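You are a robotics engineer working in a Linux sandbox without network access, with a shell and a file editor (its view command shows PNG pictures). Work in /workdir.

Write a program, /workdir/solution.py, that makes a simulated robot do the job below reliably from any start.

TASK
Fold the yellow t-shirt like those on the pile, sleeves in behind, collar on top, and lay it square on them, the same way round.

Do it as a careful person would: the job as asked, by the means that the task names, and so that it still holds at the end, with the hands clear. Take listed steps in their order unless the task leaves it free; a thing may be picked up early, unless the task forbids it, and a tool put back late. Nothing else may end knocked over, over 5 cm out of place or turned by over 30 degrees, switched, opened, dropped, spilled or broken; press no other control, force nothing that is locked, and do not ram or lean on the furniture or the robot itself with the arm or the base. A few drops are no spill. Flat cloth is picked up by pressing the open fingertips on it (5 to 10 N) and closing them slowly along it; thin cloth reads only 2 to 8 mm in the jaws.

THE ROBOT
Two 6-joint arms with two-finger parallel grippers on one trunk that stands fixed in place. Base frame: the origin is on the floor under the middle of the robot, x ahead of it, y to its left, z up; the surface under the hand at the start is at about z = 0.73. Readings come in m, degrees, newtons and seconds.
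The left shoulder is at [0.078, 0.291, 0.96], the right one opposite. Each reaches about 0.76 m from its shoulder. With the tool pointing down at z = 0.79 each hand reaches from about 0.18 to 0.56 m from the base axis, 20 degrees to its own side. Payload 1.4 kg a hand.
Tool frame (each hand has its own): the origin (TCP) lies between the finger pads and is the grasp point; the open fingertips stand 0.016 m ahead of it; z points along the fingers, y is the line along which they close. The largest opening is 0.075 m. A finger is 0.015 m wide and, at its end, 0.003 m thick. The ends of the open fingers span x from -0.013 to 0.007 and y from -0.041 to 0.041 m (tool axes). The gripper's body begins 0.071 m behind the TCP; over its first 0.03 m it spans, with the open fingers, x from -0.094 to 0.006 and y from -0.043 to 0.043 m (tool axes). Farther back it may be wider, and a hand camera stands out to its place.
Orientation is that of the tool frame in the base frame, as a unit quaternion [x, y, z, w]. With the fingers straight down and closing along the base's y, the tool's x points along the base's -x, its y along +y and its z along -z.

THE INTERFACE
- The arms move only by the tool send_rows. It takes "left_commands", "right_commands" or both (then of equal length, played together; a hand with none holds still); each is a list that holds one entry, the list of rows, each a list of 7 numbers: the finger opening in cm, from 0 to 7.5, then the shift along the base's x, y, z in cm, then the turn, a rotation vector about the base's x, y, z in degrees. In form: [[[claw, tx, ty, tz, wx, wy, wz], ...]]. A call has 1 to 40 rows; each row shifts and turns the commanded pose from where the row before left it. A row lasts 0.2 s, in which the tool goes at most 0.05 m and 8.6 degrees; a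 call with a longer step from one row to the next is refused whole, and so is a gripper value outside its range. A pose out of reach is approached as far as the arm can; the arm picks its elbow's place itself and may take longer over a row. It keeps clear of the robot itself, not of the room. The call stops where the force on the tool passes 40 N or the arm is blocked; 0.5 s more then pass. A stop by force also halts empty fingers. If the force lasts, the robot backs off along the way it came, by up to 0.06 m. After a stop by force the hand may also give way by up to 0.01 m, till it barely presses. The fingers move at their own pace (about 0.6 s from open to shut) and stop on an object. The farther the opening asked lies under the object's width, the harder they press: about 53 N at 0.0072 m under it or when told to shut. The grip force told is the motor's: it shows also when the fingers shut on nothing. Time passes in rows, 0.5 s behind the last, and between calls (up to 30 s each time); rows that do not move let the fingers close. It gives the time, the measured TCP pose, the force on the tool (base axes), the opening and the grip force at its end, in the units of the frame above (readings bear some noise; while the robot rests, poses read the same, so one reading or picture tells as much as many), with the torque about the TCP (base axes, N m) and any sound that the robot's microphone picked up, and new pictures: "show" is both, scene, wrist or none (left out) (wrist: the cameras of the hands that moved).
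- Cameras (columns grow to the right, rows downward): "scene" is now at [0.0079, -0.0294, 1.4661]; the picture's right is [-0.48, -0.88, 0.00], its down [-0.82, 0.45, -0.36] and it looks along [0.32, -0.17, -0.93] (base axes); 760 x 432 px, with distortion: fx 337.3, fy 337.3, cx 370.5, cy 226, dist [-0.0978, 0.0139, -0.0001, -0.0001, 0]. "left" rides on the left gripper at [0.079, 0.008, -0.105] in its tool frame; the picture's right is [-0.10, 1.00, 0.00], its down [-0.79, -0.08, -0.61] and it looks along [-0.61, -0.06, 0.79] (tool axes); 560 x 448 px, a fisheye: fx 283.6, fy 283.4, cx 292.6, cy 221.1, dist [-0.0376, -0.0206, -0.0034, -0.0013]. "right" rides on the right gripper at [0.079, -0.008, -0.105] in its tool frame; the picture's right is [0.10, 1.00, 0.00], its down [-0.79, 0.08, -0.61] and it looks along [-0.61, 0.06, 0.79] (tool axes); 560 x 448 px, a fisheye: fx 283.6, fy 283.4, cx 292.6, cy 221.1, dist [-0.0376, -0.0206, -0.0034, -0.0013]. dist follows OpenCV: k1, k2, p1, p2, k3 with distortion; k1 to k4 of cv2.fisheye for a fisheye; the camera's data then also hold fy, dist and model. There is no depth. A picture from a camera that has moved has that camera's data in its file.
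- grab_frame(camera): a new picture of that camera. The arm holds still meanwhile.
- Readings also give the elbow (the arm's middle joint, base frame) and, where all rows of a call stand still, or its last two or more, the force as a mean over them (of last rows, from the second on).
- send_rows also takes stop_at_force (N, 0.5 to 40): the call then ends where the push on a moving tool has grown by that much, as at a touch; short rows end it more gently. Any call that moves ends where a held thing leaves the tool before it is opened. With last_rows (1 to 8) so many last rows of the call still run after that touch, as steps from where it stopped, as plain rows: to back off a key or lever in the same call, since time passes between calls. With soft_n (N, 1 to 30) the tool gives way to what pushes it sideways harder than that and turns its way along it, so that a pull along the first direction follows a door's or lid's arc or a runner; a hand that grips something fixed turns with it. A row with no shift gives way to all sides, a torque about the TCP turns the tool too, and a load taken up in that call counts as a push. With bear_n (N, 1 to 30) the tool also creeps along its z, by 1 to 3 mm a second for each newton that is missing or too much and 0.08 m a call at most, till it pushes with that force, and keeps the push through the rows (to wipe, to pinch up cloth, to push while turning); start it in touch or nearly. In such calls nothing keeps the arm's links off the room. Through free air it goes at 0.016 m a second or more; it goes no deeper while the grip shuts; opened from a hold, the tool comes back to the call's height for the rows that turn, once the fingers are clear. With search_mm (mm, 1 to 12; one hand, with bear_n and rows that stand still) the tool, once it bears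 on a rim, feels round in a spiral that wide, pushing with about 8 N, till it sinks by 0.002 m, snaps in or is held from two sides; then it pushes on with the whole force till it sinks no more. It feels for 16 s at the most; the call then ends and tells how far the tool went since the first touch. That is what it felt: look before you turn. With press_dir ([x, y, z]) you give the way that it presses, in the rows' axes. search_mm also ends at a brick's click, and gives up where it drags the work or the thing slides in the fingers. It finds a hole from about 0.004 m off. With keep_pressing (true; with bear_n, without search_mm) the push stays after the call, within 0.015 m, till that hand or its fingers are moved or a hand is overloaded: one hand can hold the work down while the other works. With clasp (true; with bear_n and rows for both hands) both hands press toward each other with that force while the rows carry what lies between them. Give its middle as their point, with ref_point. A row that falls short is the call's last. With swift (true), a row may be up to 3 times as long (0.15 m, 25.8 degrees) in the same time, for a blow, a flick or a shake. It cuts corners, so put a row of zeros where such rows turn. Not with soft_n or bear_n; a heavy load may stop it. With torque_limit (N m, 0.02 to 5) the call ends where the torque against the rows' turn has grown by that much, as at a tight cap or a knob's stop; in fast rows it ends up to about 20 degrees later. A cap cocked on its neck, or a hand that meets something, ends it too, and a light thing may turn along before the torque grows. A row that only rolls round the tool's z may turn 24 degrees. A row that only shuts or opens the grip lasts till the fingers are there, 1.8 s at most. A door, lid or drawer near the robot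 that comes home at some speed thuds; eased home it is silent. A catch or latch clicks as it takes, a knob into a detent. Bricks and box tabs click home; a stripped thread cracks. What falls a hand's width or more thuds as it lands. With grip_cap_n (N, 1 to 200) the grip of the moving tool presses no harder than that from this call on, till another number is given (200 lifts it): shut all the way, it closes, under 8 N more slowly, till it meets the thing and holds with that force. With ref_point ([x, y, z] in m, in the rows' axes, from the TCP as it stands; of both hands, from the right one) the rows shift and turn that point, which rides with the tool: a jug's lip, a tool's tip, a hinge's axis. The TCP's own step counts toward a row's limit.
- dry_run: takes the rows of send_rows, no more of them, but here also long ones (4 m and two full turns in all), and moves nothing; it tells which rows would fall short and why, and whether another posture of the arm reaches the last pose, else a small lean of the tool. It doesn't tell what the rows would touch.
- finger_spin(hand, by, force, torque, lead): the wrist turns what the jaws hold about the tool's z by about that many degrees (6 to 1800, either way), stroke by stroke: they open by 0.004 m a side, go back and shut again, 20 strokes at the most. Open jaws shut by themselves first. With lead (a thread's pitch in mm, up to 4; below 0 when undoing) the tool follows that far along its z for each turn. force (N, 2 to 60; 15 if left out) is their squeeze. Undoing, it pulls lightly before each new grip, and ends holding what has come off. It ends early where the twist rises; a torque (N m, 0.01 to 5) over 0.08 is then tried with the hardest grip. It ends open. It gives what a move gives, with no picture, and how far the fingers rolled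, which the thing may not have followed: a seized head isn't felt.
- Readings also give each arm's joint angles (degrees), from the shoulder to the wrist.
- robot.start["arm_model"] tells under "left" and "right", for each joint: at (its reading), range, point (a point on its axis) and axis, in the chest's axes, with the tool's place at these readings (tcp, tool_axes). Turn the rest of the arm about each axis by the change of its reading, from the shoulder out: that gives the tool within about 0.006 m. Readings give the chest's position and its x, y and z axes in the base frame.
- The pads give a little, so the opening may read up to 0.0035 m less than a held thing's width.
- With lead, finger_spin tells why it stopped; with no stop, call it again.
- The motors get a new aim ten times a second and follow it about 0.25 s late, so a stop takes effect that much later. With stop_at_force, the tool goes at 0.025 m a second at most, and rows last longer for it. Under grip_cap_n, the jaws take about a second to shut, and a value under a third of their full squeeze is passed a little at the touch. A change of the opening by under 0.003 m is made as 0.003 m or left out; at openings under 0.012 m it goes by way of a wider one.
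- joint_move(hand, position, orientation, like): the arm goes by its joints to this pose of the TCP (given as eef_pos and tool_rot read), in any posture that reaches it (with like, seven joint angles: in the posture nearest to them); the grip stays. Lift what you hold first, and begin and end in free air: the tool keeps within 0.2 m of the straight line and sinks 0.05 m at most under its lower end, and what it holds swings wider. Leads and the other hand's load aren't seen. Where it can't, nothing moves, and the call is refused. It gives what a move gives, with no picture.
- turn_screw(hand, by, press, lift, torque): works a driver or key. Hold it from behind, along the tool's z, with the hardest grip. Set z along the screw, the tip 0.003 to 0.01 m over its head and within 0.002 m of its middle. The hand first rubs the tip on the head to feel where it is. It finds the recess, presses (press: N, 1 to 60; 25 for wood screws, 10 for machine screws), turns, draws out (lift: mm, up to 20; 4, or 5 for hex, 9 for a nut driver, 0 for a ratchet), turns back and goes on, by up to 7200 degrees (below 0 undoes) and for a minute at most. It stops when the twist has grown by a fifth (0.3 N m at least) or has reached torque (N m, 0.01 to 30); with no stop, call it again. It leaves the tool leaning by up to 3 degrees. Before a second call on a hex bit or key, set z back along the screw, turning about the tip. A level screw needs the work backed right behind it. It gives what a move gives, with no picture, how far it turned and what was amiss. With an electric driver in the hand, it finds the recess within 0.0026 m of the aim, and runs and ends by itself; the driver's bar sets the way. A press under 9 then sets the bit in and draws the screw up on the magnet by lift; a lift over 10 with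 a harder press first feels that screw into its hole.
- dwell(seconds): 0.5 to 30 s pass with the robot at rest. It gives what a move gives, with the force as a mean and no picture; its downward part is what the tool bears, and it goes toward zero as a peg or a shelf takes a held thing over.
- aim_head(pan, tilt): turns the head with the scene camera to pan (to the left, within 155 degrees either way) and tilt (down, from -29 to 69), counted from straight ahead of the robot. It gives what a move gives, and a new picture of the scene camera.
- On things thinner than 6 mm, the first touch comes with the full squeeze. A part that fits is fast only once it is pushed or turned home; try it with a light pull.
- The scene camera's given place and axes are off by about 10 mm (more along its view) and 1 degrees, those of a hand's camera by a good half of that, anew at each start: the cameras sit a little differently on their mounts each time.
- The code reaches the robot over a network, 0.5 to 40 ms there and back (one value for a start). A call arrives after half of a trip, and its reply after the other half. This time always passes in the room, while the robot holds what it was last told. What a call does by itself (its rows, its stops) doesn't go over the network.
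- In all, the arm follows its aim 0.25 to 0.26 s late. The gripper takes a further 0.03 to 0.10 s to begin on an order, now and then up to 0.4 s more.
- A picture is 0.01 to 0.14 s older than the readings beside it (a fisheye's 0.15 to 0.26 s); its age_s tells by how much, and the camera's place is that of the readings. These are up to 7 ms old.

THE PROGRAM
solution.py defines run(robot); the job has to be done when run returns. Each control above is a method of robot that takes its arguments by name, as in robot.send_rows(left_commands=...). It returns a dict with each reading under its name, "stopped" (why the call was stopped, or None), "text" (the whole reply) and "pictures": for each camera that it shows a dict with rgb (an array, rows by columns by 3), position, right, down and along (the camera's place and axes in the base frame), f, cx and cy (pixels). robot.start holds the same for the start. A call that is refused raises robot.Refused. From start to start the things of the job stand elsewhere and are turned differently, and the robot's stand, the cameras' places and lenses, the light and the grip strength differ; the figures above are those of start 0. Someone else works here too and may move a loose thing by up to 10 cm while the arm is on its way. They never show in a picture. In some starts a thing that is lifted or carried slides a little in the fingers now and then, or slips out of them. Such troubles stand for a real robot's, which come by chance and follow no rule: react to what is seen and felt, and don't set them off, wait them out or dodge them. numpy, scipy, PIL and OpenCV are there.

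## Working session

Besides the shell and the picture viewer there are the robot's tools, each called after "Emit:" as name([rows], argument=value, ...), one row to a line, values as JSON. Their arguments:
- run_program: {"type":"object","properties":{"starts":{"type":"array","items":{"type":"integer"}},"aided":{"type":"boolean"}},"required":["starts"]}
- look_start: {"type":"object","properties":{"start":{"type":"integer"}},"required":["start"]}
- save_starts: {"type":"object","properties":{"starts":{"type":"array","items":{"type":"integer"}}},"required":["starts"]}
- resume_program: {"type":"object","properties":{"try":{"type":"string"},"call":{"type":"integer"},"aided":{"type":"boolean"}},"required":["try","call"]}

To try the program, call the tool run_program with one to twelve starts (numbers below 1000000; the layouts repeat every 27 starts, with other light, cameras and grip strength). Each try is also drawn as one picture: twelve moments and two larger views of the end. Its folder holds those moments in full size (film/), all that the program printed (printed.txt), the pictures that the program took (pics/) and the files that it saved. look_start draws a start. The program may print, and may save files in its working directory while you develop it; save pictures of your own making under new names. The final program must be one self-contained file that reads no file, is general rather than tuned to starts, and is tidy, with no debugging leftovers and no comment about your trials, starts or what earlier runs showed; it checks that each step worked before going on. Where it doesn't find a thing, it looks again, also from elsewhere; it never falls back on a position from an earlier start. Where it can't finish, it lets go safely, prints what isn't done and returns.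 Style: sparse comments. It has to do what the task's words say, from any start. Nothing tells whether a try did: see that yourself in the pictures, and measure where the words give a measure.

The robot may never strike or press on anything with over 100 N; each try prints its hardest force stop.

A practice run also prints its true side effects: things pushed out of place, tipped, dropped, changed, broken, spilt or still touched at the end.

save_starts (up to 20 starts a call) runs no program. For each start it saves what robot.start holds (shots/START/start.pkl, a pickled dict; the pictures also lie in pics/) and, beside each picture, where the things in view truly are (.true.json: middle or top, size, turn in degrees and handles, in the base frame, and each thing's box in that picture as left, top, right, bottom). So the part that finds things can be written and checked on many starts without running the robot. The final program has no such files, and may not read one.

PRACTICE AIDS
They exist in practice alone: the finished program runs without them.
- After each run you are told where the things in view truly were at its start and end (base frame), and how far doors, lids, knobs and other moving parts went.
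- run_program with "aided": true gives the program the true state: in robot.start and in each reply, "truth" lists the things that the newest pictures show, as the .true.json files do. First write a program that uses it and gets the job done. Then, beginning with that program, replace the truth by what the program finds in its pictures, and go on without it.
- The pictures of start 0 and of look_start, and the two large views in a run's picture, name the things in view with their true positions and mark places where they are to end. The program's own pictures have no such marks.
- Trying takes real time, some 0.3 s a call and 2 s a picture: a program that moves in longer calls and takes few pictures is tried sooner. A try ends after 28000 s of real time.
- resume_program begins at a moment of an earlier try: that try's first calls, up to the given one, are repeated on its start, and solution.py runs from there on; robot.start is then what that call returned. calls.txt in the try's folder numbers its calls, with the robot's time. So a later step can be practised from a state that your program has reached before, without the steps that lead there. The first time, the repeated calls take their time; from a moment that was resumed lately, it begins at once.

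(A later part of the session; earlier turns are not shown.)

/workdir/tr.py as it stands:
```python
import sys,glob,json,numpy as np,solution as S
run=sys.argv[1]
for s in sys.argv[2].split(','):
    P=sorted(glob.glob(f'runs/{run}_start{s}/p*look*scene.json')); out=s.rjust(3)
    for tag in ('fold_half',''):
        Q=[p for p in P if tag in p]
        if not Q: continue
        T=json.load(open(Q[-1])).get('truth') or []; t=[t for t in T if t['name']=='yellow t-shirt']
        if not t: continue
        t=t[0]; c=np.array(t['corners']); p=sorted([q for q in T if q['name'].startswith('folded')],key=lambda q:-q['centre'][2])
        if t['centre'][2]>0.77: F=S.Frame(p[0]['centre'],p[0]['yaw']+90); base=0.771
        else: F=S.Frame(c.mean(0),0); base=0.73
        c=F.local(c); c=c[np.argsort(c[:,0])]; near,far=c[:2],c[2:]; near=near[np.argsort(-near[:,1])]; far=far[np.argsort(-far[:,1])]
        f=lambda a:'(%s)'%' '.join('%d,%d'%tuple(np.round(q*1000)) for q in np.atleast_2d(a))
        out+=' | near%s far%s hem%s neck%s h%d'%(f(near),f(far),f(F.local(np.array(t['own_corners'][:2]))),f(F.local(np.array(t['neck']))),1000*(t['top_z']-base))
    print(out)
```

```bash
cd /workdir && cat src/4_job.py
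```

```text
# ---------------------------------------------------------------- the job

LOOKOUTS = [(0, 69, 0.33), (14, 69, 0.42), (-10, 64, 0.42)]  # head pan, head tilt, hands' distance from the middle
UPRIGHT, CARRYING, PUSHING = (1.5, 1, 30), (4, 3, 0.5), (6, 1, 6)
OPENING = 4.0
ALL_LAYERS = 0.0055
PILE_HALF = A([0.1, 0.09])


class Job:
    crease = {'far': 0.073, 'near': 0.084}
    fold, grip, depth = 0.175, 0.112, 0.04
    inset, opening = 0.022, 6.8
    lay = ((-0.04, 0.11), (-0.015, 0.06), (0, 0.036), (0, 0.022))
    sweep, leans, push = 4.0, (20, 12), 8

    def __init__(self, robot):
        self.robot, self.arms = robot, Arms(robot)
        self.eye, self.lens = np.zeros(3), {h: np.zeros(3) for h in SIDE}
        self.room = self.scene = self.mark = self.home = None
        self.lookout, self.wary = 0, True

    # ---- looking

    def aim_head(self):
        pan, tilt, _ = LOOKOUTS[self.lookout]
        self.robot.aim_head(pan=pan, tilt=tilt)

    def look(self):
        """Parks the hands out of the way and takes a scene picture."""
        arms, wide = self.arms, LOOKOUTS[self.lookout][2]
        park = Stop({h: A([0.36, wide * s, 1.08]) for h, s in SIDE.items()}, dict.fromkeys(SIDE, (0, 50, 0)))
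        if not arms.go([park], 'scene'):
            arms.go([Stop({h: arms.tip(h) + [-0.02, 0.03 * s, 0.02] for h, s in SIDE.items()}), park])
            arms.last = self.robot.grab_frame(camera='scene')
        self.scene = arms.last['pictures']['scene']
        arms.skew = dict.fromkeys(SIDE, 0.0)

    def view(self, height):
        return View(dict(self.scene, position=self.scene['position'] + self.eye), height)

    def survey(self):
        """Finds the shirt, the pile and the wall; the shirt's size sets the scene camera's distance right."""
        self.eye = np.zeros(3)
        view = self.view(0.003)
        fits = [(*view.flat_shirt(mark), mark) for mark in view.prints()]
        if len(fits) < 2 or max(f[1] for f in fits) < 0.6:
            raise Unseen('the flat shirt and the pile are not both seen')
        shirt, _, scale, self.mark = max(fits, key=lambda f: f[1])
        self.eye = (self.scene['position'] - shirt.at(PRINT)) * (1 / scale - 1)
        view = self.view(0.003)
        shirt = view.flat_shirt(self.find(view))[0]
        pile = self.find_pile(~morph(drawn(shirt), cv2.MORPH_DILATE, 25))[0]
        self.room = Room(self.arms.drift, view.wall(shirt), pile)

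    def find(self, view):
        """The print of the shirt being folded."""
        marks = view.prints()
        if self.room and marks:
            nearest = min(marks, key=self.room.pile.distance)
            if len(marks) > 1 or nearest.distance(self.room.pile) < 0.08:
                marks.remove(nearest)
        mark = min(marks, key=self.mark.distance, default=None)
        if mark is None or mark.distance(self.mark) > 0.3:
            raise Unseen("the shirt's print is not seen")
        self.mark = mark
        return mark

    def find_pile(self, where=True):
        """The pile's frame (origin in its middle), its print and its layers."""
        self.find(self.view(0.01))
        view = self.view(PILE_HEIGHT - 0.002)
        mark = max(view.prints(), key=self.mark.distance, default=self.mark)
        if mark.distance(self.mark) < 0.12:
            raise Unseen('the pile is not seen')
        mask = view.garment(mark) & where & (np.linalg.norm(mark.local(GRID), axis=2) < 0.16)
        frame = view.straightened(mark, mask, -0.035, 0.075)
        far = np.percentile(frame.local(GRID[mask])[:, 0], 99.7)
        return frame.moved(far - 0.085, 0.002), mark, view.print_layers(0.002) + [Layer(0, mask, view.height, 0.012)]

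    def cloth(self, height):
        """The places (u, v) that the shirt covers, seen from its print."""
        view = self.view(height)
        mark = self.find(view)
        return mark.local(GRID[view.garment(mark)]).T

    def picture(self, hand):
        cam = self.arms.last['pictures'].get(hand) or self.robot.grab_frame(camera=hand)['pictures'][hand]
        return cam, *self.arms.read(hand), self.arms.gap(hand)

    def correct(self, hands, layers, most=0.04):
        """Sets the hands' drift from their cameras, which also shows whether the cloth is still where it was seen."""
        for hand in hands:
            cam, tip, R, gap = self.picture(hand)
            cam = dict(cam, position=cam['position'] + R.apply(self.lens[hand]))
            drift, skew, share = locate(cam, tip, R, gap, layers, self.arms.drift[hand], most / 3)
            note('locate', hand, drift - self.arms.drift[hand], share)  # DEBUG
            if share > 0.55 and np.linalg.norm(drift - self.arms.drift[hand]) < most:
                trust = np.interp(share, [0.65, 0.9], [0, 0.9])
                self.arms.drift[hand] = drift * [1, 1, trust] + (tip - self.arms.aim[hand][0]) * [0.6, 0.6, 0]
                self.arms.skew[hand] = skew * trust
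            elif self.wary:
                raise Again('the cloth is not where it was seen')

    @staticmethod
    def flat_layers(view, shirt, folded):
        def open_side(P):
            return shirt.local(P)[:, 1] * folded < 0.02

        return [Layer(0, drawn(shirt), 0.004, 0.002, open_side)] + view.print_layers(0.003)

    def calibrate(self):
        """Holds the fingers over plain cloth, to see where they are for their cameras and on the map."""
        view = self.view(0.003)
        shirt = view.flat_shirt(self.find(view))[0]
        angles, todo = dict.fromkeys(SIDE, (shirt.heading, 0, 0)), list(SIDE)
        for u, v, z in ((0.08, 0.095, 0.06), (0.12, 0.09, 0.035)):
            self.arms.go(self.room.route([Stop({h: shirt.at(u, v * s, z) for h, s in SIDE.items()}, angles, 5.0)]), 'wrist')
            for hand in list(todo):
                shift = lens_shift(*self.picture(hand))
                if shift is not None:
                    self.lens[hand] = shift
                    todo.remove(hand)
            if not todo:
                break
        note('lens', self.lens)  # DEBUG
        self.correct(SIDE, self.flat_layers(view, shirt, 0), 0.06)

    # ---- gripping

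    def holds(self, hand):
        """Thin cloth reads about 2 mm when squeezed hard, and more when it is not."""
        return 0.02 > self.arms.gap(hand) > (0.0013 if self.arms.last[hand + '_finger_force'] > 25 else 0.002)

    def feel(self, hands, force):
        """Sets the height of hands that press on the table so that they do it with this force."""
        for hand in hands:
            lack = np.clip(force - self.arms.last[hand + '_wrist_force'][2], -4, 4)
            tip, R = self.arms.aim[hand]
            self.arms.drift[hand] = self.arms.drift[hand] + UP * (tip - pressing(hand, tip, R, lack)[0])

    def pinch(self, tips, angles, opening=OPENING, wanted=0.0):
        """Presses the open fingers on the cloth and closes them slowly along it."""
        todo = list(tips)
        for left, press in ((2, self.push), (1, self.push + 2), (0, self.push + 4)):
            touch = {h: tips[h] + UP * 0.004 for h in todo}
            self.arms.must([Stop(touch, angles, rows=2), Stop(touch, press=press, rows=2)])
            self.feel(todo, press)
            path = [Stop(touch, press=press)]
            for i, claw in enumerate(np.arange(opening - 0.45, 1.2, -0.45)):
                path.append(Stop(touch, claw=claw, press=press + 0.3 * (i % 2 == 0)))
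            self.arms.must(path + [Stop(touch, claw=0, press=press + 0.6)])
            todo = [h for h in todo if not self.holds(h) or self.arms.gap(h) < wanted and left]
            if not todo:
                return
            touch = {h: touch[h] for h in todo}
            above = {h: p + UP * 0.012 for h, p in touch.items()}
            self.arms.must([Stop(touch, claw=opening, press=2, rows=3), Stop(above, rows=2)])
        raise Again('the fingers do not take the cloth')

    def lift(self, path, show=None):
        """Plays a path with cloth in both hands; where one has lost it, the other puts it back."""
        start = Stop({h: self.arms.tip(h) + UP * 0.01 for h in SIDE}, self.arms.angles(), step=0.02)
        if not (self.arms.go(path, show) and all(self.holds(h) for h in SIDE)):
            self.arms.go([start])
            raise Again('the shirt slipped from the fingers')

    def let_go(self, way=0.0):
        """Opens the fingers, draws them back along themselves, then up and apart."""
        arms, angles = self.arms, self.arms.angles()
        tips = {h: arms.tip(h) + way for h in SIDE}
        opening = Stop({h: tips[h] + UP * 0.002 for h in SIDE}, claw={h: max(3.0, arms.claw[h]) for h in SIDE}, rows=3)
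        drawn_out = {h: tips[h] - arms.aim[h][1].apply([0, 0, 0.035]) for h in SIDE}
        clear = {h: A([min(p[0], self.room.wall - 0.14), p[1] + 0.1 * SIDE[h], p[2] + 0.06]) for h, p in drawn_out.items()}
        easy = {h: a * [1, 1, 0.3] for h, a in angles.items()}
        arms.go([opening] + self.room.route([Stop(drawn_out, angles, rows=2), Stop(clear, easy)], guess=angles))

    # ---- the sides

    def span(self, shirt, side, near):
        """Where along a crease to grip, and how far back the hands must go to pass the sill on their way up."""
        x, slope = shirt.at(0, side * 0.08)[0], shirt.e[0]
        room = (self.room.wall - 0.112 - x) / slope
        far = np.clip(room, np.clip(room + 0.022, 0.3, 0.33), 0.35)
        back = max(0, far - room)
        return {'near': np.clip((0.236 + self.arms.drift[near][0] - x) / slope + back, 0.028, 0.07), 'far': far}, back

    def first_side(self, shirt):
        """The side to begin with, and where that fold should leave the shirt for the other side's."""
        middle = shirt.at(0.19)
        side = 1 if middle[1] < 0 else -1
        y = side * max(side * middle[1] + 0.02, 0)
        if side > 0:
            y = max(middle[1] + 0.02, min(y, self.room.pile.origin[1] - 0.29))
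        shift = abs(y - middle[1])
        slack = np.degrees((shift - 0.015) / 0.17)
        x = np.clip(middle[0], min(0.4, self.room.wall - 0.262), self.room.wall - 0.262)
        x = min(x, middle[0] + 0.25 * shift)
        return side, Frame((x, y), shirt.heading - np.clip(shirt.heading, -slack, slack)).moved(-0.19)

    def fold_side(self, folded):
        """Lifts the shirt along a crease till the side hangs free, and lays it down again over that side."""
        arms, room, view = self.arms, self.room, self.view(0.003)
        shirt = view.flat_shirt(self.find(view), folded)[0]
        top, drag = (0.148, 0.015) if folded else (0.158, 0.025)
        side, goal = (-folded, shirt.moved(0, -folded * drag)) if folded else self.first_side(shirt)
        near = 'left' if side > 0 else 'right'
        far = other(near)
        span, back = self.span(shirt, side, near)
        goal = goal.moved(-back if folded else -self.span(goal, side, near)[1])
        note('side', side, far, shirt.origin, shirt.heading, goal.origin, goal.heading, span, back)  # DEBUG
        yaw = dict.fromkeys(SIDE, 0.0)

        def crease(frame, v=0.0, z=0.0, taut=0.002, **options):
            tips = {far: frame.at(span['far'] + taut, side * (self.crease['far'] + v), z),
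                    near: frame.at(span['near'] - taut, side * (self.crease['near'] + v), z)}
            angles = {far: (frame.heading + yaw[far], 32, 0), near: (frame.heading + yaw[near], -8, -side * 40)}
            return Stop(tips, angles, **options)

        both = room.postures(crease(goal, 0, 0.04, 0), {near: (2, 1, 1), far: (4, 1, 6)})[0]
        yaw = {h: both[h][0] - goal.heading for h in SIDE}
        stiff = {near: (8, 1, 1), far: (8, 1, 6)}
        stop = crease(shirt, taut=0)
        tips, upright = stop.tips, {h: (*a[:2], 0) for h, a in stop.angles.items()}
        hover = tips[far] + [-0.03, 0.02 * SIDE[far], 0.05]
        aside = hover + [0.01, 0.13 * SIDE[far], 0.04]
        held = tips[near] + UP * 0.018
        layers = self.flat_layers(view, shirt, folded)

        # The hand at the hem grips first and leans away, to make room for the other arm.
        arms.must(room.route([Stop({near: tips[near] + UP * 0.03, far: aside}, upright, OPENING)], (3, 1, 3)), 'wrist')
        self.correct([near], layers[:1])
        angles = room.postures(Stop({near: tips[near]}, upright), (8, 1, 30))[0]
        arms.must([Stop({near: held}, angles)])
        self.pinch({near: tips[near]}, angles)
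        angles = room.postures(Stop({near: held, far: tips[far]}, stop.angles), {**stiff, far: (8, 1, 30)})[0]
        arms.must([Stop({near: held}, {near: angles[near] * [1, 1, 0.5]}, rows=2),
                   Stop({near: held, far: (aside + hover) / 2}, angles),
                   *room.route([Stop({near: held, far: hover}, angles, step=0.03)], stiff)], 'wrist')
        self.correct([far], layers)
        arms.must([Stop({near: held, far: tips[far] + UP * 0.018}, angles)])
        self.pinch({far: tips[far]}, angles)

        start, peak = crease(shirt.moved(-back)), crease(goal, -top - drag, top)
        rise = [Stop({h: p + (peak.tips[h] - p) * [f ** 1.3, f ** 1.3, f] for h, p in start.tips.items()},
                     peak.angles, step=0.025, rows=3 if f < 0.3 else 1) for f in (0.16, 0.45, 0.7, 1)]
        arc = ((0.012 - top, top - 0.004), (0.035 - top, top - 0.022), (-0.075, 0.085), (-0.035, 0.045), (-0.008, 0.022))
        fall = [crease(goal, v - drag, z, step=0.017) for v, z in arc] + [crease(goal, 0, 0.015, step=0.017)]
        room.route(rise + fall, stiff, arms.angles())
        self.lift(rise)
        arms.go(fall)
        self.let_go(goal.n * side * 0.008)
        self.look()
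        return side

    def side_is_under(self, side):
        u, v = self.cloth(0.006)
        note('beyond', np.sum((v * side > 0.125) & (v * side < 0.2)) * RES ** 2 * 1e4)  # DEBUG
        return np.sum((v * side > 0.125) & (v * side < 0.2)) * RES ** 2 < 0.004

    # ---- the lower half

    def fold_half(self):
        """Lifts the middle of the strip and lays the chest over the lower half."""
        arms, room, view = self.arms, self.room, self.view(0.008)
        mark = self.find(view)
        mask = view.garment(mark)
        strip = view.straightened(mark, mask, -0.22, 0.07).moved(self.fold - PRINT)
        note('strip', strip.origin, strip.heading, view.sides(strip, mask, [-0.16, -0.09, 0, 0.09, 0.16]))  # DEBUG
        edges = dict(zip(SIDE, np.median(view.sides(strip, mask, [-0.015, 0, 0.015]), 0)))

        def stop(u, z, apart=0.0, step=0.02, **options):
            tips = {h: strip.at(u, edges[h] + s * (apart - self.inset), z) for h, s in SIDE.items()}
            return Stop(tips, {h: (strip.heading - 90 * s, 28, 0) for h, s in SIDE.items()}, step=step, **options)

        tips, angles = stop(0, 0).tips, room.postures(stop(0, 0), UPRIGHT)[0]
        approach = room.route([stop(0, 0.1, 0.07, 0.04, claw=self.opening)], guess=angles)
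        arms.must(approach + [Stop(stop(0, 0.035).tips, angles)], 'wrist')
        self.correct(SIDE, view.print_layers(0.003) + [Layer(0, mask, view.height, 0.004)])
        self.pinch(tips, angles, self.opening, ALL_LAYERS)

        x, top = [p[0] for p in tips.values()], 0.155
        ahead = min(0.15, room.wall - 0.11 - max(x))
        behind = min(0.13, min(x) - max(d[0] for d in arms.drift.values()) - 0.225)
        bend = min(ahead - 0.04, 0.185 - behind)
        rise = [stop(0, 0.03, rows=3), stop(0.3 * ahead, 0.65 * top), stop(0.7 * ahead, 0.93 * top), stop(ahead, top)]
        fall = [stop(u, z, step=0.018) for u, z in ((bend, top - 0.003), ((bend - behind) / 2, 0.57 * top), (-behind, 0.02))]
        note('half', ahead, bend, behind)  # DEBUG
        room.route(rise + fall, guess=angles)
        self.lift(rise)
        arms.go(fall)
        self.let_go(-strip.e * 0.008)
        self.look()

    def half_is_under(self, _):
        u, v = self.cloth(0.015)
        note('length', np.ptp(u[abs(v) < 0.07]))  # DEBUG
        return np.ptp(u[abs(v) < 0.07]) < 0.27

    # ---- the pile

    @staticmethod
    def carrying(frame, u, z, half, tilt, lean=35, **options):
        tips = {h: frame.at(u, s * half, z) for h, s in SIDE.items()}
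        return Stop(tips, {h: (frame.heading, tilt[h], -s * lean) for h, s in SIDE.items()}, **options)

    def laying(self, pile, half, tilt):
        return [self.carrying(pile, self.grip - 0.103 + u, PILE_HEIGHT + z, half, tilt, step=0.015) for u, z in self.lay]

    def effort(self, pile):
        """How awkward it is for both hands to stand over a pile here, and the tilts that they need for it."""
        room, path = Room(self.arms.drift, self.room.wall, pile), self.laying(pile, 0.055, dict.fromkeys(SIDE, 12))
        high, low = (room.postures(stop, (3, 1.2, 0.7)) for stop in (path[1], path[-1]))
        return max(high[2], low[2]), {h: min(a[1], 28) for h, a in low[0].items()}

    def shortfall(self, pile):
        """How far the pile has to come to the right for the right hand to reach over it, short of the folded shirt."""
        packet = self.cloth(0.015)[1].max()
        corners = PILE_HALF * [[1, -1], [-1, -1]]
        efforts = []
        for d in (0, *np.arange(0.03, 0.21, 0.015)):
            place = pile.moved(0, -d)
            if d and min(self.mark.local(place.at(*c))[1] for c in corners) < packet + 0.04:
                break
            efforts.append((self.effort(place)[0] + 4000 * d, d))
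            if efforts[-1][0] - 4000 * d < (500 if d else 1500 if self.home else 700):
                break
        note('effort', A(efforts).T)  # DEBUG
        return min(efforts)[1]

    def push_pile(self, shift, layers=None):
        """Slides the pile sideways by its foot, with both fingertips of the left hand."""
        arms, room, pile, side = self.arms, self.room, self.room.pile, -np.sign(shift)

        def stop(gap, z, **options):
            pose = Stop({'left': room.pile.at(0, side * (PILE_HALF[1] + gap), z)},
                        {'left': (pile.heading + 90 * side, -12, 0)}, 7.5, **options)
            return room.route([pose], PUSHING)[0]

        arms.must([stop(0.045, 0.15), stop(0.04, 0.06)], layers and 'wrist')
        if layers:
            self.correct(['left'], layers)
        self.home = self.home or pile
        low = 0.01 - np.clip(arms.read('left')[0][2] - arms.aim['left'][0][2], -0.012, 0.008)
        path = [stop(0.03, low, step=0.02)]
        for share in (0, 0.5, 1):
            room.pile = pile.moved(0, shift * share)
            path.append(stop(-0.005, low, step=0.012))
        arms.go(path)
        arms.go([stop(0.025, 0.02, step=0.02), stop(0.04, 0.15)])
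        self.look()

    def bring_pile(self):
        """Gives the pile's print and layers, once it lies within both hands' reach."""
        for left in (2, 1, 0):
            self.room.pile, mark, layers = self.find_pile()
            shift = self.shortfall(self.room.pile) if left else 0
            note('pile', self.room.pile.origin, self.room.pile.heading, shift)  # DEBUG
            if not shift:
                return mark, layers
            self.push_pile(-shift, layers)

    def gather(self, edges, heading, tilt, layers):
        """One finger comes down inside each side edge; the other sweeps in along the mat, under all layers."""
        arms, wide, extra = self.arms, self.depth + 0.016, dict.fromkeys(SIDE, 0)

        def stop(hands, gap, press=0.0, z=0.0, out=0.0, **options):
            tips, angles = {}, {}
            for h in hands:
                lean = np.interp(gap, [0.015, wide], self.leans) + extra[h]
                across, up, _ = unit(lean) * gap / 2
                tips[h] = edges[h] - unit(heading + 90) * SIDE[h] * (self.depth - out - across) + UP * (0.003 + z + up)
                angles[h] = heading, tilt[h], -lean * SIDE[h]
            return Stop(tips, angles, 100 * gap if gap > 0.01 else 0, press, **options)

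        arms.must(self.room.route([stop(SIDE, wide, z=0.12, out=0.05)]) + [stop(SIDE, wide, z=0.045, out=0.01)], 'wrist')
        self.correct(SIDE, layers)
        todo, press = list(SIDE), self.sweep
        for left in (2, 1, 0):
            arms.must([stop(todo, wide, z=0.03), stop(todo, wide, rows=3), stop(todo, wide, 2, rows=2)])
            self.feel(todo, press)
            if arms.go([stop(todo, gap, 2) for gap in (*np.linspace(wide, 0.016, 11), 0.01)]):
                todo = [h for h in todo if not (self.holds(h) and (arms.gap(h) > ALL_LAYERS or not left))]
                if not todo:
                    return
                press += 1.5
            else:
                press -= 1
                extra.update({h: extra[h] - 4 for h in todo})
            arms.go([stop(todo, wide, z=0.012, rows=4), stop(todo, wide, z=0.045)])
        raise Again('the fingers do not take the folded shirt')

    def take_packet(self, tilt):
        """Lifts the folded shirt by both sides; gives the frame between the grips, half their distance and the tilts."""
        view, low = self.view(0.02), self.view(0.012)
        mark = self.find(view)
        mask = low.garment(mark)
        packet = low.straightened(mark, mask, -0.045, 0.06)
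        u, v = packet.local(GRID[mask]).T
        packet = packet.moved((u[abs(v) < 0.06].min() + u.max()) / 2 - 0.1 + self.grip)
        note('packet', packet.origin, packet.heading, low.sides(packet, mask, [-0.055, -0.03, 0, 0.03, 0.06]), np.ptp(u))  # DEBUG
        left, right = np.median(low.sides(packet, mask, [-0.01, 0, 0.01]), 0)
        packet, half = packet.moved(0, (left + right) / 2), (left - right) / 2
        over = self.carrying(packet, 0, 0.05, half, tilt, 12)
        tilt = {h: a[1] for h, a in self.room.postures(over, (30, 1, 30))[0].items()}
        self.gather({h: packet.at(0, s * half) for h, s in SIDE.items()}, packet.heading, tilt,
                    view.print_layers(0.003) + [Layer(0, mask, low.height, 0.006)])
        half, back = half - self.depth + 0.004, min(-0.03, self.room.wall - 0.17 - packet.origin[0])
        rise = [self.carrying(packet, back * 0.3, 0.04, half, tilt, 30, rows=3),
                self.carrying(packet, back * 0.7, 0.1, half, tilt, step=0.025),
                self.carrying(packet, back, 0.17, half, tilt, step=0.025)]
        self.lift(self.room.route(rise, CARRYING), 'both')
        return packet, back, half, tilt

    def stack(self):
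        """Sees where the hands are over the pile, then carries the folded shirt there and lays it down."""
        arms, room = self.arms, self.room
        mark, layers = self.bring_pile()
        pile, on_mat, tilt = room.pile, dict(arms.drift), self.effort(room.pile)[1]
        above = [self.carrying(pile, u, PILE_HEIGHT + z, half, tilt, claw=1.5)
                 for u, z, half in ((-0.03, 0.15, 0.07), (0, 0.06, 0.052))]
        arms.go(room.route(above, CARRYING), 'wrist')
        self.correct(SIDE, layers)
        on_pile, arms.skew = dict(arms.drift), dict.fromkeys(SIDE, 0.0)
        arms.go(above[:1])
        arms.drift.update(on_mat)

        packet, back, half, tilt = self.take_packet(tilt)
        self.scene = arms.last['pictures']['scene']
        now = min(self.view(PILE_HEIGHT - 0.002).prints(), key=mark.distance, default=mark)
        note('pile print', now.distance(mark), now.heading - mark.heading)  # DEBUG
        if 0.015 < now.distance(mark) < 0.12:
            arms.go(room.route([self.carrying(packet, 0, 0.016, half, tilt, step=0.02)], CARRYING))
            raise Again('the pile has been moved')

        path = []
        for share in (0.33, 0.66, 1):
            frame = packet.moved(back).toward(pile.moved(self.grip - 0.103 + self.lay[0][0]), share)
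            path.append(self.carrying(frame, 0, 0.17, half, tilt, step=0.025))
            path[-1].tips = {h: p + (1 - share) * (on_pile[h] - arms.drift[h]) for h, p in path[-1].tips.items()}
        arms.drift.update(on_pile)
        arms.skew = dict.fromkeys(SIDE, 0.0)
        path += self.laying(pile, half, tilt)
        room.route(path, CARRYING, arms.angles())
        arms.go(path[:4], 'both')  # DEBUG
        path = path[4:]  # DEBUG
        for _ in range(2):
            if arms.go(path, 'wrist'):
                break
            path = path[-2:]
        tips, angles = {h: arms.tip(h) for h in SIDE}, arms.angles()

        def apart(v, z, **options):
            """The lower fingers keep their height as they open."""
            return Stop({h: tips[h] + pile.n * s * v + UP * (z + 0.012 * abs(unit(angles[h][2])[1])) for h, s in SIDE.items()},
                        angles, **options)

        away = room.route([apart(0.045, 0.002, rows=3), apart(0.06, 0.05), apart(0.06, 0.11)], guess=angles)
        arms.go([apart(0.012, 0, claw=3.0, rows=3)] + away)
        room.pile_height = 2 * PILE_HEIGHT
        self.look()

    def misfit(self):
        """How far the print on top lies from its place in the middle of the pile."""
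        pile = self.room.pile
        top = min(self.view(PILE_HEIGHT + 0.025).prints(), key=pile.distance, default=None)
        if top is None:
            raise Unseen('no print is seen on the pile')
        note('top', pile.local(top.origin), top.heading - pile.heading)  # DEBUG
        return top

    def return_pile(self):
        shift = self.room.pile.local(self.home.origin)[1] if self.home else 0
        if abs(shift) > 0.037:
            self.push_pile(shift - 0.015 * np.sign(shift))

    # ---- the whole

    def attempt(self, step, *args, check=None):
        """Where a step fails or finds things otherwise than seen, it lets go, looks again and begins anew."""
        for left in (3, 2, 1, 0):
            self.wary = left > 1
            try:
                result = step(*args)
                if check and not self.attempt(check, result):
                    raise Again('a fold did not take')
                return result
            except Again as why:
                note('AGAIN', why)  # DEBUG
                if not left:
                    raise Unfinished(why)
                if isinstance(why, Unseen):
                    self.lookout = (self.lookout + 1) % len(LOOKOUTS)
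                    self.aim_head()
                self.retreat()

    def retreat(self):
        if self.room and min(self.arms.tip(h)[2] for h in SIDE) < TABLE + 0.15:
            self.let_go()
        self.look()

    def work(self):
        self.aim_head()
        self.look()
        self.attempt(self.survey)
        self.attempt(self.calibrate)
        side = self.attempt(self.fold_side, 0, check=self.side_is_under)
        self.attempt(self.fold_side, side, check=self.side_is_under)
        self.attempt(self.fold_half, check=self.half_is_under)
        self.attempt(self.stack)
        self.return_pile()
        self.attempt(self.misfit)


def run(robot):
    job = Job(robot)
    try:
        job.work()
    except (Unfinished, robot.Refused) as why:
        print('Not done: the shirt is not folded on the pile;', why)
        job.retreat()
```

```bash
cd /workdir && cat src/5_debug.py b.py b2.py build.py && cat rep.py && cat seq2.py fl.py ww.py lg.sh
```

```text
import time as _time, json as _json, sys as _sys
_T0 = _time.time()
np.set_printoptions(precision=3, suppress=True, linewidth=200)
def _fmt(v):
    if isinstance(v, np.ndarray): return str(v.round(3).tolist()).replace(', ', ',')
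    if isinstance(v, dict): return ' '.join(k[0] + _fmt(x) for k, x in v.items())
    return '%.3f' % v if isinstance(v, float) else str(v)
def log(*a): print(*[_fmt(v) for v in a], file=open('log.txt', 'a'))
def note(tag, *a):
    if tag == 'locate' and hasattr(locate, 'info'):
        x, n = locate.info; return log('   locate', a[0][0], 'change', (a[1][:2] * 1000).round().astype(int), 'd', (x[:3] * 1000).round().astype(int), 'rot', np.degrees(x[3:]).round().astype(int), 'k %.2f n %d' % (a[2], n))
    log('  #' + tag, *a)
_go, _route, _N = Arms.go, Room.route, [0]
_JOB = []
def _truth(L):
    T = L.get('truth') or []
    t = [t for t in T if t['name'] == 'yellow t-shirt']; p = [t for t in T if t['name'].startswith('folded')]
    if t and p:
        p.sort(key=lambda q: -q['centre'][2]); F = Frame(p[0]['centre'], p[0]['yaw'] + 90); t = t[0]
        if np.linalg.norm(F.local(A(t['centre']))) > 0.1: F = Frame((0, 0), 0)
        try: log('  #truth corners', F.local(A(t['corners'])), 'own', F.local(A(t['own_corners'])), 'neck', F.local(A(t['neck'])), 'top', t['top_z'], 'pile', [(q['centre'][:2], q['yaw'] + 90) for q in p])
        except Exception as e: log('  #truth', repr(e), str(t))
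def _logged(s, stops, show=None):
    f = _sys._getframe(1)
    if f.f_code.co_name == 'must': f = f.f_back
    tag = f.f_code.co_name
    if tag == 'look': tag = 'look_' + f.f_back.f_code.co_name
    ok = _go(s, stops, show); L = s.last
    msg = '%-16s r%.0f t%.1f' % (tag[:16], _time.time() - _T0, L['time'])
    for h in SIDE:
        if any(h in k.tips for k in stops):
            p, R = s.read(h); want = [k.tips[h] for k in stops if h in k.tips][-1] - s.drift[h]
            msg += ' | %s %.3f %.3f %.3f (%d %d %d) e%s Fz %.0f g %.1f/%.0f' % (h[0], *p, *angles_of(R), _fmt(((p - want) * 1000).round().astype(int)), L[h + '_wrist_force'][2], L[h + '_finger_gap'] * 1000, L[h + '_finger_force'])
    log(msg)
    for line in L['text'].split('\n'):
        if line and line.split(':')[0].split('_')[0] not in ('time', 'left', 'right', 'chest position', 'chest axes', 'head pan, tilt', 'stops so far') and 'joints allow' not in line and 'pictures' not in line and 'hardest' not in line: log('    !', line[:200])
    if show and type(s.robot).__name__ != 'Fake':
        from PIL import Image
        _N[0] += 1
        for name, c in L.get('pictures', {}).items():
            f = 'p%02d_%s_%s' % (_N[0], tag, name); d = {k: (v.tolist() if hasattr(v, 'tolist') else v) for k, v in c.items() if k != 'rgb'}
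            if name in SIDE: d.update(tip=s.read(name)[0].tolist(), quat=L[name + '_tool_rot'], gap=s.gap(name), drift=s.drift[name].tolist(), lens=_JOB[0].lens[name].tolist())
            else: d.update(eye=_JOB[0].eye.tolist(), truth=L.get('truth'))
            Image.fromarray(c['rgb']).save(f + '.png'); _json.dump(d, open(f + '.json', 'w'))
        if show != 'wrist': _truth(L)
    return ok
def _routed(s, stops, *a, **k):
    _route(s, stops, *a, **k)
    for q in stops:
        o = s.strain(q.tips, A([[q.angles[h] for h in q.tips]]))[0]
        if o.max() > 0.004: log('      posture', _sys._getframe(1).f_code.co_name, q.tips, {h: A(v).round() for h, v in q.angles.items()}, 'bad %.3f' % o.max(), (['reach', 'close', 'q4', 'q6', 'table', 'wall', 'side', 'stand', 'sill', 'pile'] * len(q.tips) + ['arms'])[o.argmax()])
    return stops
Arms.go, Room.route = _logged, _routed
_init = Job.__init__
def _made(s, robot):
    _init(s, robot); _JOB[:] = [s]
    k = VARIANT.get(round(robot.start['pictures']['scene']['f'], 2) if 'scene' in robot.start['pictures'] else 0, {}); s.__dict__.update(k); log('variant', str(k))
Job.__init__ = _made
from build import build
build()
from build import build
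M=dict(grip=.11)
N=dict(grip=.06,clear=.2,lay=((.085,.13),(.05,.09),(.015,.045),(0,.022)))
P=dict(grip=.08,clear=.19,lay=((.05,.12),(.035,.085),(.012,.045),(0,.022)))
T=dict(grip=.095,taco=.015,lay=((-.012,.11),(-.008,.06),(0,.036),(0,.022)))
H2=dict(ahead=.15,height=.155,level=.09)
O=dict(over=.04); L=dict(leans=(26,12))
build({3:{**M},4:{**N,**H2},5:{**P,**O},7:{**T,**H2,**L},10:{**N,**L},14:{**M,**H2,**O},16:{**T},18:{**P,**H2},19:{**N,**O},20:{**T,**L},21:{**P,**L},2:{**M,**H2}})
import sys,glob,pickle,re,os
def build(variants=None,extra='',final=False):
    t=''.join(open(f).read() for f in sorted(glob.glob('/workdir/src/[1-4]*.py')))
    if final: t=''.join(l for l in t.splitlines(True) if '# DEBUG' not in l)
    else:
        V={}
        for s,k in (variants or {}).items(): V[round(pickle.load(open(f'/workdir/shots/{s}/start.pkl','rb'))['pictures']['scene']['f'],2)]=k
        assert len(V)==len(variants or {})
        t+=open('/workdir/src/5_debug.py').read()+'VARIANT = %r\n'%V+extra
    open('/workdir/solution.py','w').write(t)
if __name__=='__main__': build(final='final' in sys.argv)
import sys,re
run=sys.argv[1]
for s in sys.argv[2].split(','):
    L=open(f'runs/{run}_start{s}/log.txt').read().split('\n'); out=[]; last=''
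    for l in L:
        if l.startswith('    !'):
            m=re.search(r'(left|right).*?(limit at 40|other arm|robot.s body|leant on something, up to \d+|joint \d|blocked|stretch|left the tool|slid)',l); e='!%s:%s'%(last,(m[1][0]+' '+m[2][-12:]) if m else l[5:60])
            if e not in out: out.append(e)
        elif re.search(r' r\d+ t',l):
            last=l[:16].strip()
            if last in('pinch','gather') and re.search(r'g [\d.]+/[1-9]\d',l): out.append(last[0]+' '+','.join(re.findall(r'g ([\d.]+)/\d+',l)))
        elif '#AGAIN' in l: out.append('AGAIN '+l[9:40])
        elif '#side ' in l: out.append('S'+' '.join(l.split()[1:3]))
        elif 'locate' in l and float(re.search(r'k ([\d.]+)',l)[1])<0.6: out.append('k'+re.search(r'k ([\d.]+)',l)[1])
    print(s,' | '.join(out))
import sys,glob,json,numpy as np,cv2,lib
from PIL import Image, ImageDraw
run=sys.argv[1]; S=sys.argv[2].split(',')
def norm(a):
    a=a.astype(float); return np.clip((a/np.percentile(a,98))**0.8*235,0,255).astype('u1')
n=200; cols=3 if len(S)>4 else 2; W=Image.new('RGB',((n*3+8)*cols,n*((len(S)+cols-1)//cols)))
for i,s in enumerate(S):
    P=sorted(glob.glob(f'runs/{run}_start{s}/p*look*scene.png'))
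    for j,(tag,w) in enumerate((('fold_side',0.22),('fold_half',0.15),('',0.15))):
        Q=[p for p in P if tag in p]
        if not Q: continue
        p=Q[-1]; c=lib.load(p[:-4]); c['position']=np.array(c['position'])+c['eye']; T=c.get('truth') or []
        t=[t for t in T if t['name']=='yellow t-shirt']
        m=np.array(t[0]['centre']) if t else np.array([0.42,0,0.73]) if tag else np.array([0.4,0.36,0.79])
        im=Image.fromarray(norm(lib.topview(c,z=0.735 if m[2]<0.77 else 0.785,x=(m[0]-w,m[0]+w),y=(m[1]-w,m[1]+w),res=2*w/n)))
        ImageDraw.Draw(im).text((3,3),s+' '+p.split('/')[-1][:-10].replace('look_',''),fill='red'); W.paste(im,(i%cols*(n*3+8)+j*n,i//cols*n))
W.save('v/a.png')
import sys,glob,json,re,numpy as np,solution as S
run=sys.argv[1]
for s in sys.argv[2].split(','):
    P=sorted(glob.glob(f'runs/{run}_start{s}/p*look_fold_side_scene.json')); L=open(f'runs/{run}_start{s}/log.txt').read()
    sides=re.findall(r'#side (-?1) \w+ \[([\d.]+),([-\d.]+),0.73\] ([-\d.]+) \[([\d.]+),([-\d.]+),0.73\] ([-\d.]+) n([\d.]+) f([\d.]+)',L); out=s.rjust(3)+' %2s n%s f%s'%(sides[0][0],sides[-1][7][2:],sides[-1][8][2:])
    for p in (P[0],P[-1]):
        t=[t for t in json.load(open(p))['truth'] if t['name']=='yellow t-shirt'][0]; c=np.array(t['corners']); n=np.array(t['neck']); own=np.array(t['own_corners'])
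        if p==P[-1]:
            c=c[np.argsort(c[:,0])]; m=c[:2].mean(0); F=S.Frame(m,S.heading_of(c[2:].mean(0)-m))
        else:
            k=1 if sides[0][0]=='1' else 0; h=own[k]; a=S.heading_of(n-h)-(1 if k else -1)*np.degrees(np.arctan2(0.1505,0.384)); F=S.Frame(n,a).moved(-0.384)
        o=np.round(F.local(own)*1000).astype(int)
        out+=' | hem L%4d,%4d R%4d,%4d slv L%4d,%4d R%4d,%4d h%d'%(*o[0],*o[1],*o[3],*o[2],1000*(t['top_z']-0.73))
    c=np.round(F.local(c)*1000).astype(int); print(out,'w',abs(c[0,1]-c[1,1]),abs(c[2,1]-c[3,1]),'nk',*np.round(F.local(n)*1000).astype(int))
import sys,glob
from PIL import Image, ImageDraw
# run starts tag index,index
run,S,tag,I=sys.argv[1],sys.argv[2].split(','),sys.argv[3],[int(i) for i in sys.argv[4].split(',')]
ims=[]
for s in S:
    for i in I:
        for h in (sys.argv[5].split(',') if len(sys.argv)>5 else ('left','right')):
            P=sorted(glob.glob(f'runs/{run}_start{s}/p??_{tag}_{h}.png')); im=Image.open(P[i]).resize((420,336)); ImageDraw.Draw(im).text((3,3),s+' '+P[i].split('/')[-1],fill='red'); ims.append(im)
W=Image.new('RGB',(1680,336*((len(ims)+3)//4)))
for k,im in enumerate(ims): W.paste(im,(k%4*420,k//4*336))
W.save('v/b.png')
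#!/bin/bash
# run start from to
grep -v '^calib\|#lens\|#sides\|^variant\|^look_\|^let_go' runs/$1_start$2/log.txt | sed 's/ \+r[0-9]* t/ t/; s/(the readings.*//; s/Fz /F/g; s/ 0\./ ./g' | cut -c1-170 | sed -n "$3,$4p"
```

```bash
cd /workdir && python3 rep.py 031 0,1,6,8,9,12,13,17,22,24,25,26 2>&1 | cut -c1-220 | head -80; ls runs/031_start17 runs/031_start17/pics | head -80
```

```text
0 S1 right | p 4.0 | S-1 left | p 6.6,6.5 | g 6.3,7.6
1 S1 right | p 2.9 | p 3.6 | S-1 left | p 3.6 | p 3.2 | p 7.6,6.8 | g 6.1,6.1
6 S-1 left | p 3.9 | p 4.2 | S1 right | p 4.2 | p 3.9 | p 7.2,7.5 | g 7.2,7.8
8 S-1 left | p 3.2 | S1 right | p 4.1 | p 4.6 | p 7.2,6.8 | g 6.3,7.5
9 S1 right | p 3.8 | p 3.8 | S-1 left | p 3.8 | p 3.4 | p 7.2,6.8 | g 3.8,7.6 | g 3.4 | g 2.3
12 S-1 left | p 4.2 | p 3.8 | S1 right | p 4.5 | p 3.5 | p 4.5,8.0 | p 7.0 | g 7.4,8.0
13 S1 right | p 4.1 | p 3.8 | S-1 left | p 4.0 | p 7.0,4.7 | p 4.9 | g 7.6,6.8
17 S-1 left | S1 right | p 8.6,5.9 | !stack:r stretch | g 6.4,8.1
22 S1 right | p 4.4 | p 3.9 | S-1 left | p 3.6 | !fold_side:l stretch | AGAIN an arm is held up on its way | S-1 left | p 4.9 | p 3.5 | p 6.9,7.0 | g 5.5,8.1 | g 3.6
24 S-1 left | p 2.6 | S1 right | p 6.9,7.6 | g 6.6,8.6 | !stack:r limit at 40 | !stack:r stretch | !push_pile: stopped in row 14 (left hand): the force on the tool p
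25 S-1 left | S1 right | p 3.8 | p 7.8,7.6 | g 5.7,4.4 | g 7.1
26 S1 right | p 2.9 | p 4.0 | S-1 left | p 4.0 | p 2.9 | p 7.2,7.2 | g 7.2,7.9
runs/031_start17:
calls.txt
film
film.png
log.txt
p01_look_work_scene.json
p01_look_work_scene.png
p02_calibrate_left.json
p02_calibrate_left.png
p02_calibrate_right.json
p02_calibrate_right.png
p03_fold_side_left.json
p03_fold_side_left.png
p03_fold_side_right.json
p03_fold_side_right.png
p04_fold_side_left.json
p04_fold_side_left.png
p04_fold_side_right.json
p04_fold_side_right.png
p05_look_fold_side_scene.json
p05_look_fold_side_scene.png
p06_fold_side_left.json
p06_fold_side_left.png
p06_fold_side_right.json
p06_fold_side_right.png
p07_fold_side_left.json
p07_fold_side_left.png
p07_fold_side_right.json
p07_fold_side_right.png
p08_look_fold_side_scene.json
p08_look_fold_side_scene.png
p09_fold_half_left.json
p09_fold_half_left.png
p09_fold_half_right.json
p09_fold_half_right.png
p10_look_fold_half_scene.json
p10_look_fold_half_scene.png
p11_push_pile_left.json
p11_push_pile_left.png
p12_look_push_pile_scene.json
p12_look_push_pile_scene.png
p13_stack_left.json
p13_stack_left.png
p13_stack_right.json
p13_stack_right.png
p14_gather_left.json
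p14_gather_left.png
p14_gather_right.json
p14_gather_right.png
p15_lift_left.json
p15_lift_left.png
p15_lift_right.json
p15_lift_right.png
p15_lift_scene.json
p15_lift_scene.png
p16_stack_left.json
p16_stack_left.png
p16_stack_right.json
p16_stack_right.png
p16_stack_scene.json
p16_stack_scene.png
p17_stack_left.json
p17_stack_left.png
p17_stack_right.json
p17_stack_right.png
p18_look_stack_scene.json
p18_look_stack_scene.png
p19_look_push_pile_scene.json
p19_look_push_pile_scene.png
pics
printed.txt
solution.py

runs/031_start17/pics:
000_left.json
000_left.png
000_right.json
000_right.png
000_scene.json
000_scene.png
```

```bash
cd /workdir && python3 seq2.py 031 0,1,6,8,9,12,13,17,22,24,25,26 && python3 fl.py 031 0,1,6,8,9,12,13,17,22,24,25,26 && python3 tr.py 031 0,1,6,8,9,12,13,17,22,24,25,26; ./lg.sh 031 17 1 40
```

```text
  0  1 n060 f344 | hem L   7,  12 R   2,-150 slv L 298, -30 R 309,-232 h26 | hem L   0,  13 R  10,  19 slv L 292, -32 R 312,  20 h25 w 140 166 nk 375 2
  1  1 n028 f350 | hem L   6,  15 R   6,-148 slv L 308, -19 R 313,-228 h22 | hem L   0,  30 R   0, -17 slv L 277, -23 R 282,-101 h30 w 166 120 nk 362 -35
  6 -1 n055 f343 | hem L   2, 150 R  17,  14 slv L 309, 229 R 318,  47 h23 | hem L   4,  -7 R   5,   2 slv L 294, -14 R 304,  41 h35 w 126 156 nk 368 2
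  8 -1 n065 f349 | hem L   3, 149 R  35, -12 slv L 309, 228 R 306,  42 h24 | hem L  -4,   3 R  21, -25 slv L 293,  -5 R 290,  36 h27 w 142 136 nk 373 17
  9  1 n028 f335 | hem L   6,   8 R   7,-148 slv L 313, -35 R 311,-230 h22 | hem L   1,  19 R   4, -13 slv L 301,   9 R 287, -16 h30 w 152 150 nk 371 -26
 12 -1 n050 f338 | hem L   2, 150 R   6, -10 slv L 308, 230 R 301,  42 h21 | hem L  -5,  26 R   0, -18 slv L 287, -28 R 288,  35 h24 w 164 166 nk 375 -1
 13  1 n045 f350 | hem L   4,  24 R   2,-150 slv L 300, -66 R 309,-230 h20 | hem L  -3,  19 R  16,   5 slv L 289,  41 R 308,  -1 h36 w 150 150 nk 375 -6
 17 -1 n028 f350 | hem L   5, 149 R  17, -53 slv L 312, 232 R 314,  19 h28 | hem L  -3,  22 R   6, -53 slv L 288, -25 R 302,   3 h30 w 158 186 nk 374 18
 22  1 n028 f347 | hem L   6,  21 R   2,-150 slv L 310, -37 R 309,-230 h21 | hem L -10,  43 R  19,  -1 slv L 291, -30 R 316,  17 h25 w 154 174 nk 371 -7
 24 -1 n028 f349 | hem L   5, 149 R   7, -11 slv L 308, 229 R 301,  42 h20 | hem L  -2,  26 R  -1, -27 slv L 282,   4 R 289,  -4 h29 w 164 144 nk 374 -2
 25 -1 n049 f341 | hem L   2, 150 R   5,  -7 slv L 309, 228 R 289,  17 h18 | hem L   4,  23 R   0, -20 slv L 294, -27 R 282,   9 h24 w 154 158 nk 376 5
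 26  1 n046 f334 | hem L   6,  11 R   5,-149 slv L 297, -40 R 311,-231 h22 | hem L  -7,  17 R   0,  -9 slv L 284, -33 R 288,  34 h26 w 152 149 nk 371 -1
  0 | near(-104,62 -90,-76) far(87,101 108,-88) hem(30,34 35,-24) neck(111,-1) h42 | near(-102,86 -95,-60) far(59,94 70,-75) hem(11,51 30,-5) neck(57,3) h51
  1 | near(-93,78 -94,-77) far(90,84 98,-85) hem(54,45 62,-35) neck(103,-12) h35 | near(-91,97 -96,-62) far(77,103 93,-67) hem(49,61 54,-11) neck(94,8) h42
  6 | near(-92,73 -94,-71) far(94,94 92,-95) hem(45,12 39,-48) neck(105,-1) h42 | near(-87,87 -87,-58) far(94,78 71,-70) hem(44,18 49,-35) neck(91,2) h48
  8 | near(-95,65 -89,-80) far(87,97 98,-82) hem(67,53 68,-40) neck(100,22) h39 | near(-102,80 -88,-69) far(73,93 74,-78) hem(57,55 48,-36) neck(84,17) h41
  9 | near(-92,66 -94,-80) far(82,100 106,-84) hem(54,11 49,-40) neck(109,-12) h37 | near(-94,42 -100,-103) far(31,92 56,-82) hem(-84,-106 9,-31) neck(33,-18) h51
 12 | near(-90,69 -86,-82) far(79,97 98,-83) hem(76,61 73,-39) neck(95,13) h39 | near(-91,77 -87,-76) far(76,90 74,-81) hem(73,53 59,-24) neck(86,13) h41
 13 | near(-92,64 -81,-77) far(77,106 97,-92) hem(44,91 18,-6) neck(104,-16) h51 | near(-92,81 -115,-62) far(75,96 80,-75) hem(45,76 -2,-9) neck(77,-21) h52
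 17 | near(-84,84 -87,-74) far(100,104 70,-114) hem(74,32 66,-50) neck(109,18) h43 | near(-89,2 -20,-138) far(71,102 80,-87) hem(-5,-131 61,-30) neck(74,50) h56
 22 | near(-82,86 -100,-77) far(83,95 100,-103) hem(69,27 44,-41) neck(106,-10) h33 | near(-111,41 -107,-99) far(65,90 58,-89) hem(-102,-99 27,-37) neck(68,-15) h49
 24 | near(-81,73 -94,-82) far(82,93 94,-85) hem(75,67 54,-31) neck(95,-2) h39 | near(-73,83 -75,-68) far(77,76 61,-102) hem(72,65 63,-42) neck(75,-22) h59
 25 | near(-97,71 -92,-79) far(90,89 99,-80) hem(50,48 63,-17) neck(100,5) h36 | near(-95,79 -94,-77) far(86,80 66,-88) hem(43,48 53,-15) neck(88,-2) h38
 26 | near(-91,71 -96,-73) far(93,89 93,-87) hem(67,53 41,-31) neck(103,3) h36 | near(-88,94 -112,-54) far(90,85 83,-77) hem(64,50 33,-27) neck(91,-2) h40
  #truth corners [[0.276,-0.093],[0.586,-0.155],[0.559,0.305],[0.259,0.208]] own [[0.259,0.208],[0.276,-0.093],[0.586,-0.155],[0.559,0.305]] neck [0.652,0.079] top .739 p
   locate l change [17,9] d [17,9,1] rot [-3,0,-3] k 1.00 n 142
   locate r change [17,-19] d [17,-19,0] rot [-2,0,2] k 1.00 n 103
  #side -1 left [0.283,0.062,0.73] 2.501 [0.282,0.0,0.73] .000 n0.028 f0.350 0
fold_side t10.7 | l .595 .140 .819 (1 31 2) e[-2,-4,0] F-0 g 40.0/0 | r .301 -0.002 .766 (1 -7 1) e[6,0,5] F2 g 40.0/0
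   locate r change [7,0] d [25,-19,-1] rot [-2,2,2] k 1.00 n 149
fold_side t12.1 | r .292 -0.002 .752 (1 -7 1) e[6,-1,4] F1 g 40.0/0
pinch t13.4 | r .291 -0.001 .734 (1 -6 1) e[5,0,-1] F8 g 39.8/0
pinch t16.1 | r .290 .001 .734 (1 -7 2) e[4,2,-1] F8 g 4.8/6
fold_side t18.5 | l .586 .015 .781 (0 42 1) e[-2,1,2] F1 g 40.0/0 | r .285 -0.000 .748 (1 -8 41) e[0,1,0] F-1 g 4.4/5
   locate l change [7,9] d [25,20,3] rot [2,0,-2] k 1.00 n 242
fold_side t20.1 | l .612 -0.012 .751 (1 43 -1) e[1,4,6] F1 g 40.0/0 | r .285 -0.000 .748 (1 -8 41) e[0,1,0] F1 g 4.4/5
pinch t21.5 | l .610 -0.014 .735 (1 42 -1) e[-1,2,3] F8 g 39.8/0
pinch t23.6 | l .613 -0.017 .735 (1 43 -1) e[2,-1,1] F9 g 4.2/5
lift t27.3 | l .607 .089 .874 (0 33 -1) e[-3,0,-14] F-2 g 2.6/51 | r .278 .117 .882 (0 -8 41) e[-2,-1,-6] F-0 g 4.4/5
fold_side t31.3 | l .611 -0.086 .748 (-3 49 -8) e[0,8,3] F2 g 2.6/51 | r .285 -0.060 .748 (0 -5 41) e[5,5,3] F1 g 3.1/51
  #truth corners [[0.649,-0.071],[0.583,0.217],[0.271,0.152],[0.266,-0.079]] own [[0.271,0.152],[0.272,-0.05],[0.572,0.004],[0.583,0.217]] neck [0.641,-0.019] top .758 pi
  #beyond .000
  #side 1 right [0.275,0.011,0.73] -4.371 [0.276,0.026,0.73] -4.371 n0.028 f0.350 0
fold_side t40.1 | l .287 .073 .761 (-3 -7 0) e[2,1,1] F1 g 38.9/0 | r .577 -0.076 .823 (-2 31 0) e[-4,-2,3] F-2 g 39.2/0
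   locate l change [-9,-8] d [15,13,0] rot [0,0,-5] k 1.00 n 93
fold_side t41.4 | l .290 .076 .749 (-3 -8 0) e[-3,-2,0] F1 g 38.9/0
pinch t42.7 | l .295 .076 .734 (-3 -7 0) e[2,-3,0] F6 g 38.9/0
pinch t45.6 | l .294 .078 .734 (-3 -7 0) e[1,-1,3] F9 g 4.6/9
fold_side t48.1 | l .297 .076 .747 (-3 -6 -39) e[4,-3,3] F1 g 4.4/8 | r .571 .055 .785 (6 46 0) e[1,-1,5] F2 g 39.2/0
   locate r change [-5,-6] d [24,-25,-8] rot [-4,3,4] k .80 n 210
fold_side t49.7 | l .297 .076 .747 (-3 -6 -39) e[4,-3,2] F1 g 4.4/8 | r .613 .088 .779 (6 49 3) e[8,6,26] F2 g 39.2/0
pinch t51.3 | r .606 .085 .750 (5 47 2) e[1,3,11] F10 g 38.9/0
pinch t53.5 | r .605 .086 .750 (6 47 3) e[0,4,-5] F8 g 4.0/6
lift t57.1 | l .277 -0.065 .866 (-2 -8 -39) e[-3,5,-8] F-1 g 4.4/7 | r .594 -0.064 .892 (-2 36 1) e[-2,2,-7] F0 g 3.7/6
fold_side t60.9 | l .298 .091 .742 (-4 -6 -39) e[5,-2,0] F2 g 4.4/8 | r .606 .097 .771 (1 49 11) e[-2,0,6] F2 g 3.7/5
  #truth corners [[0.604,-0.094],[0.646,0.089],[0.275,0.102],[0.267,-0.056]] own [[0.27,0.045],[0.273,-0.03],[0.572,0.004],[0.556,-0.023]] neck [0.645,0.014] top .760 pil
  #beyond .000
  #strip [0.46,0.016,0.73] -5.770 [[0.077,-0.084],[0.078,-0.083],[0.081,-0.076],[0.084,-0.083],[0.089,-0.096]]
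fold_half t70.6 | l .452 .067 .763 (-95 30 0) e[2,6,2] F2 g 68.4/0 | r .431 -0.018 .790 (83 30 0) e[1,-5,4] F1 g 67.8/0
   locate l change [7,-12] d [24,1,4] rot [0,-3,-1] k .81 n 280
   locate r change [0,9] d [24,-17,-2] rot [-4,2,2] k .99 n 238
pinch t72.6 | l .442 .073 .733 (-95 30 -2) e[2,3,1] F8 g 68.4/0 | r .435 -0.016 .744 (83 32 -2) e[5,2,9] F10 g 67.8/0
pinch t76.0 | l .442 .069 .733 (-95 31 -1) e[1,0,1] F8 g 8.6/18 | r .430 -0.016 .744 (83 32 -1) e[0,3,1] F8 g 5.9/51
  #half .150 .055 .130
```

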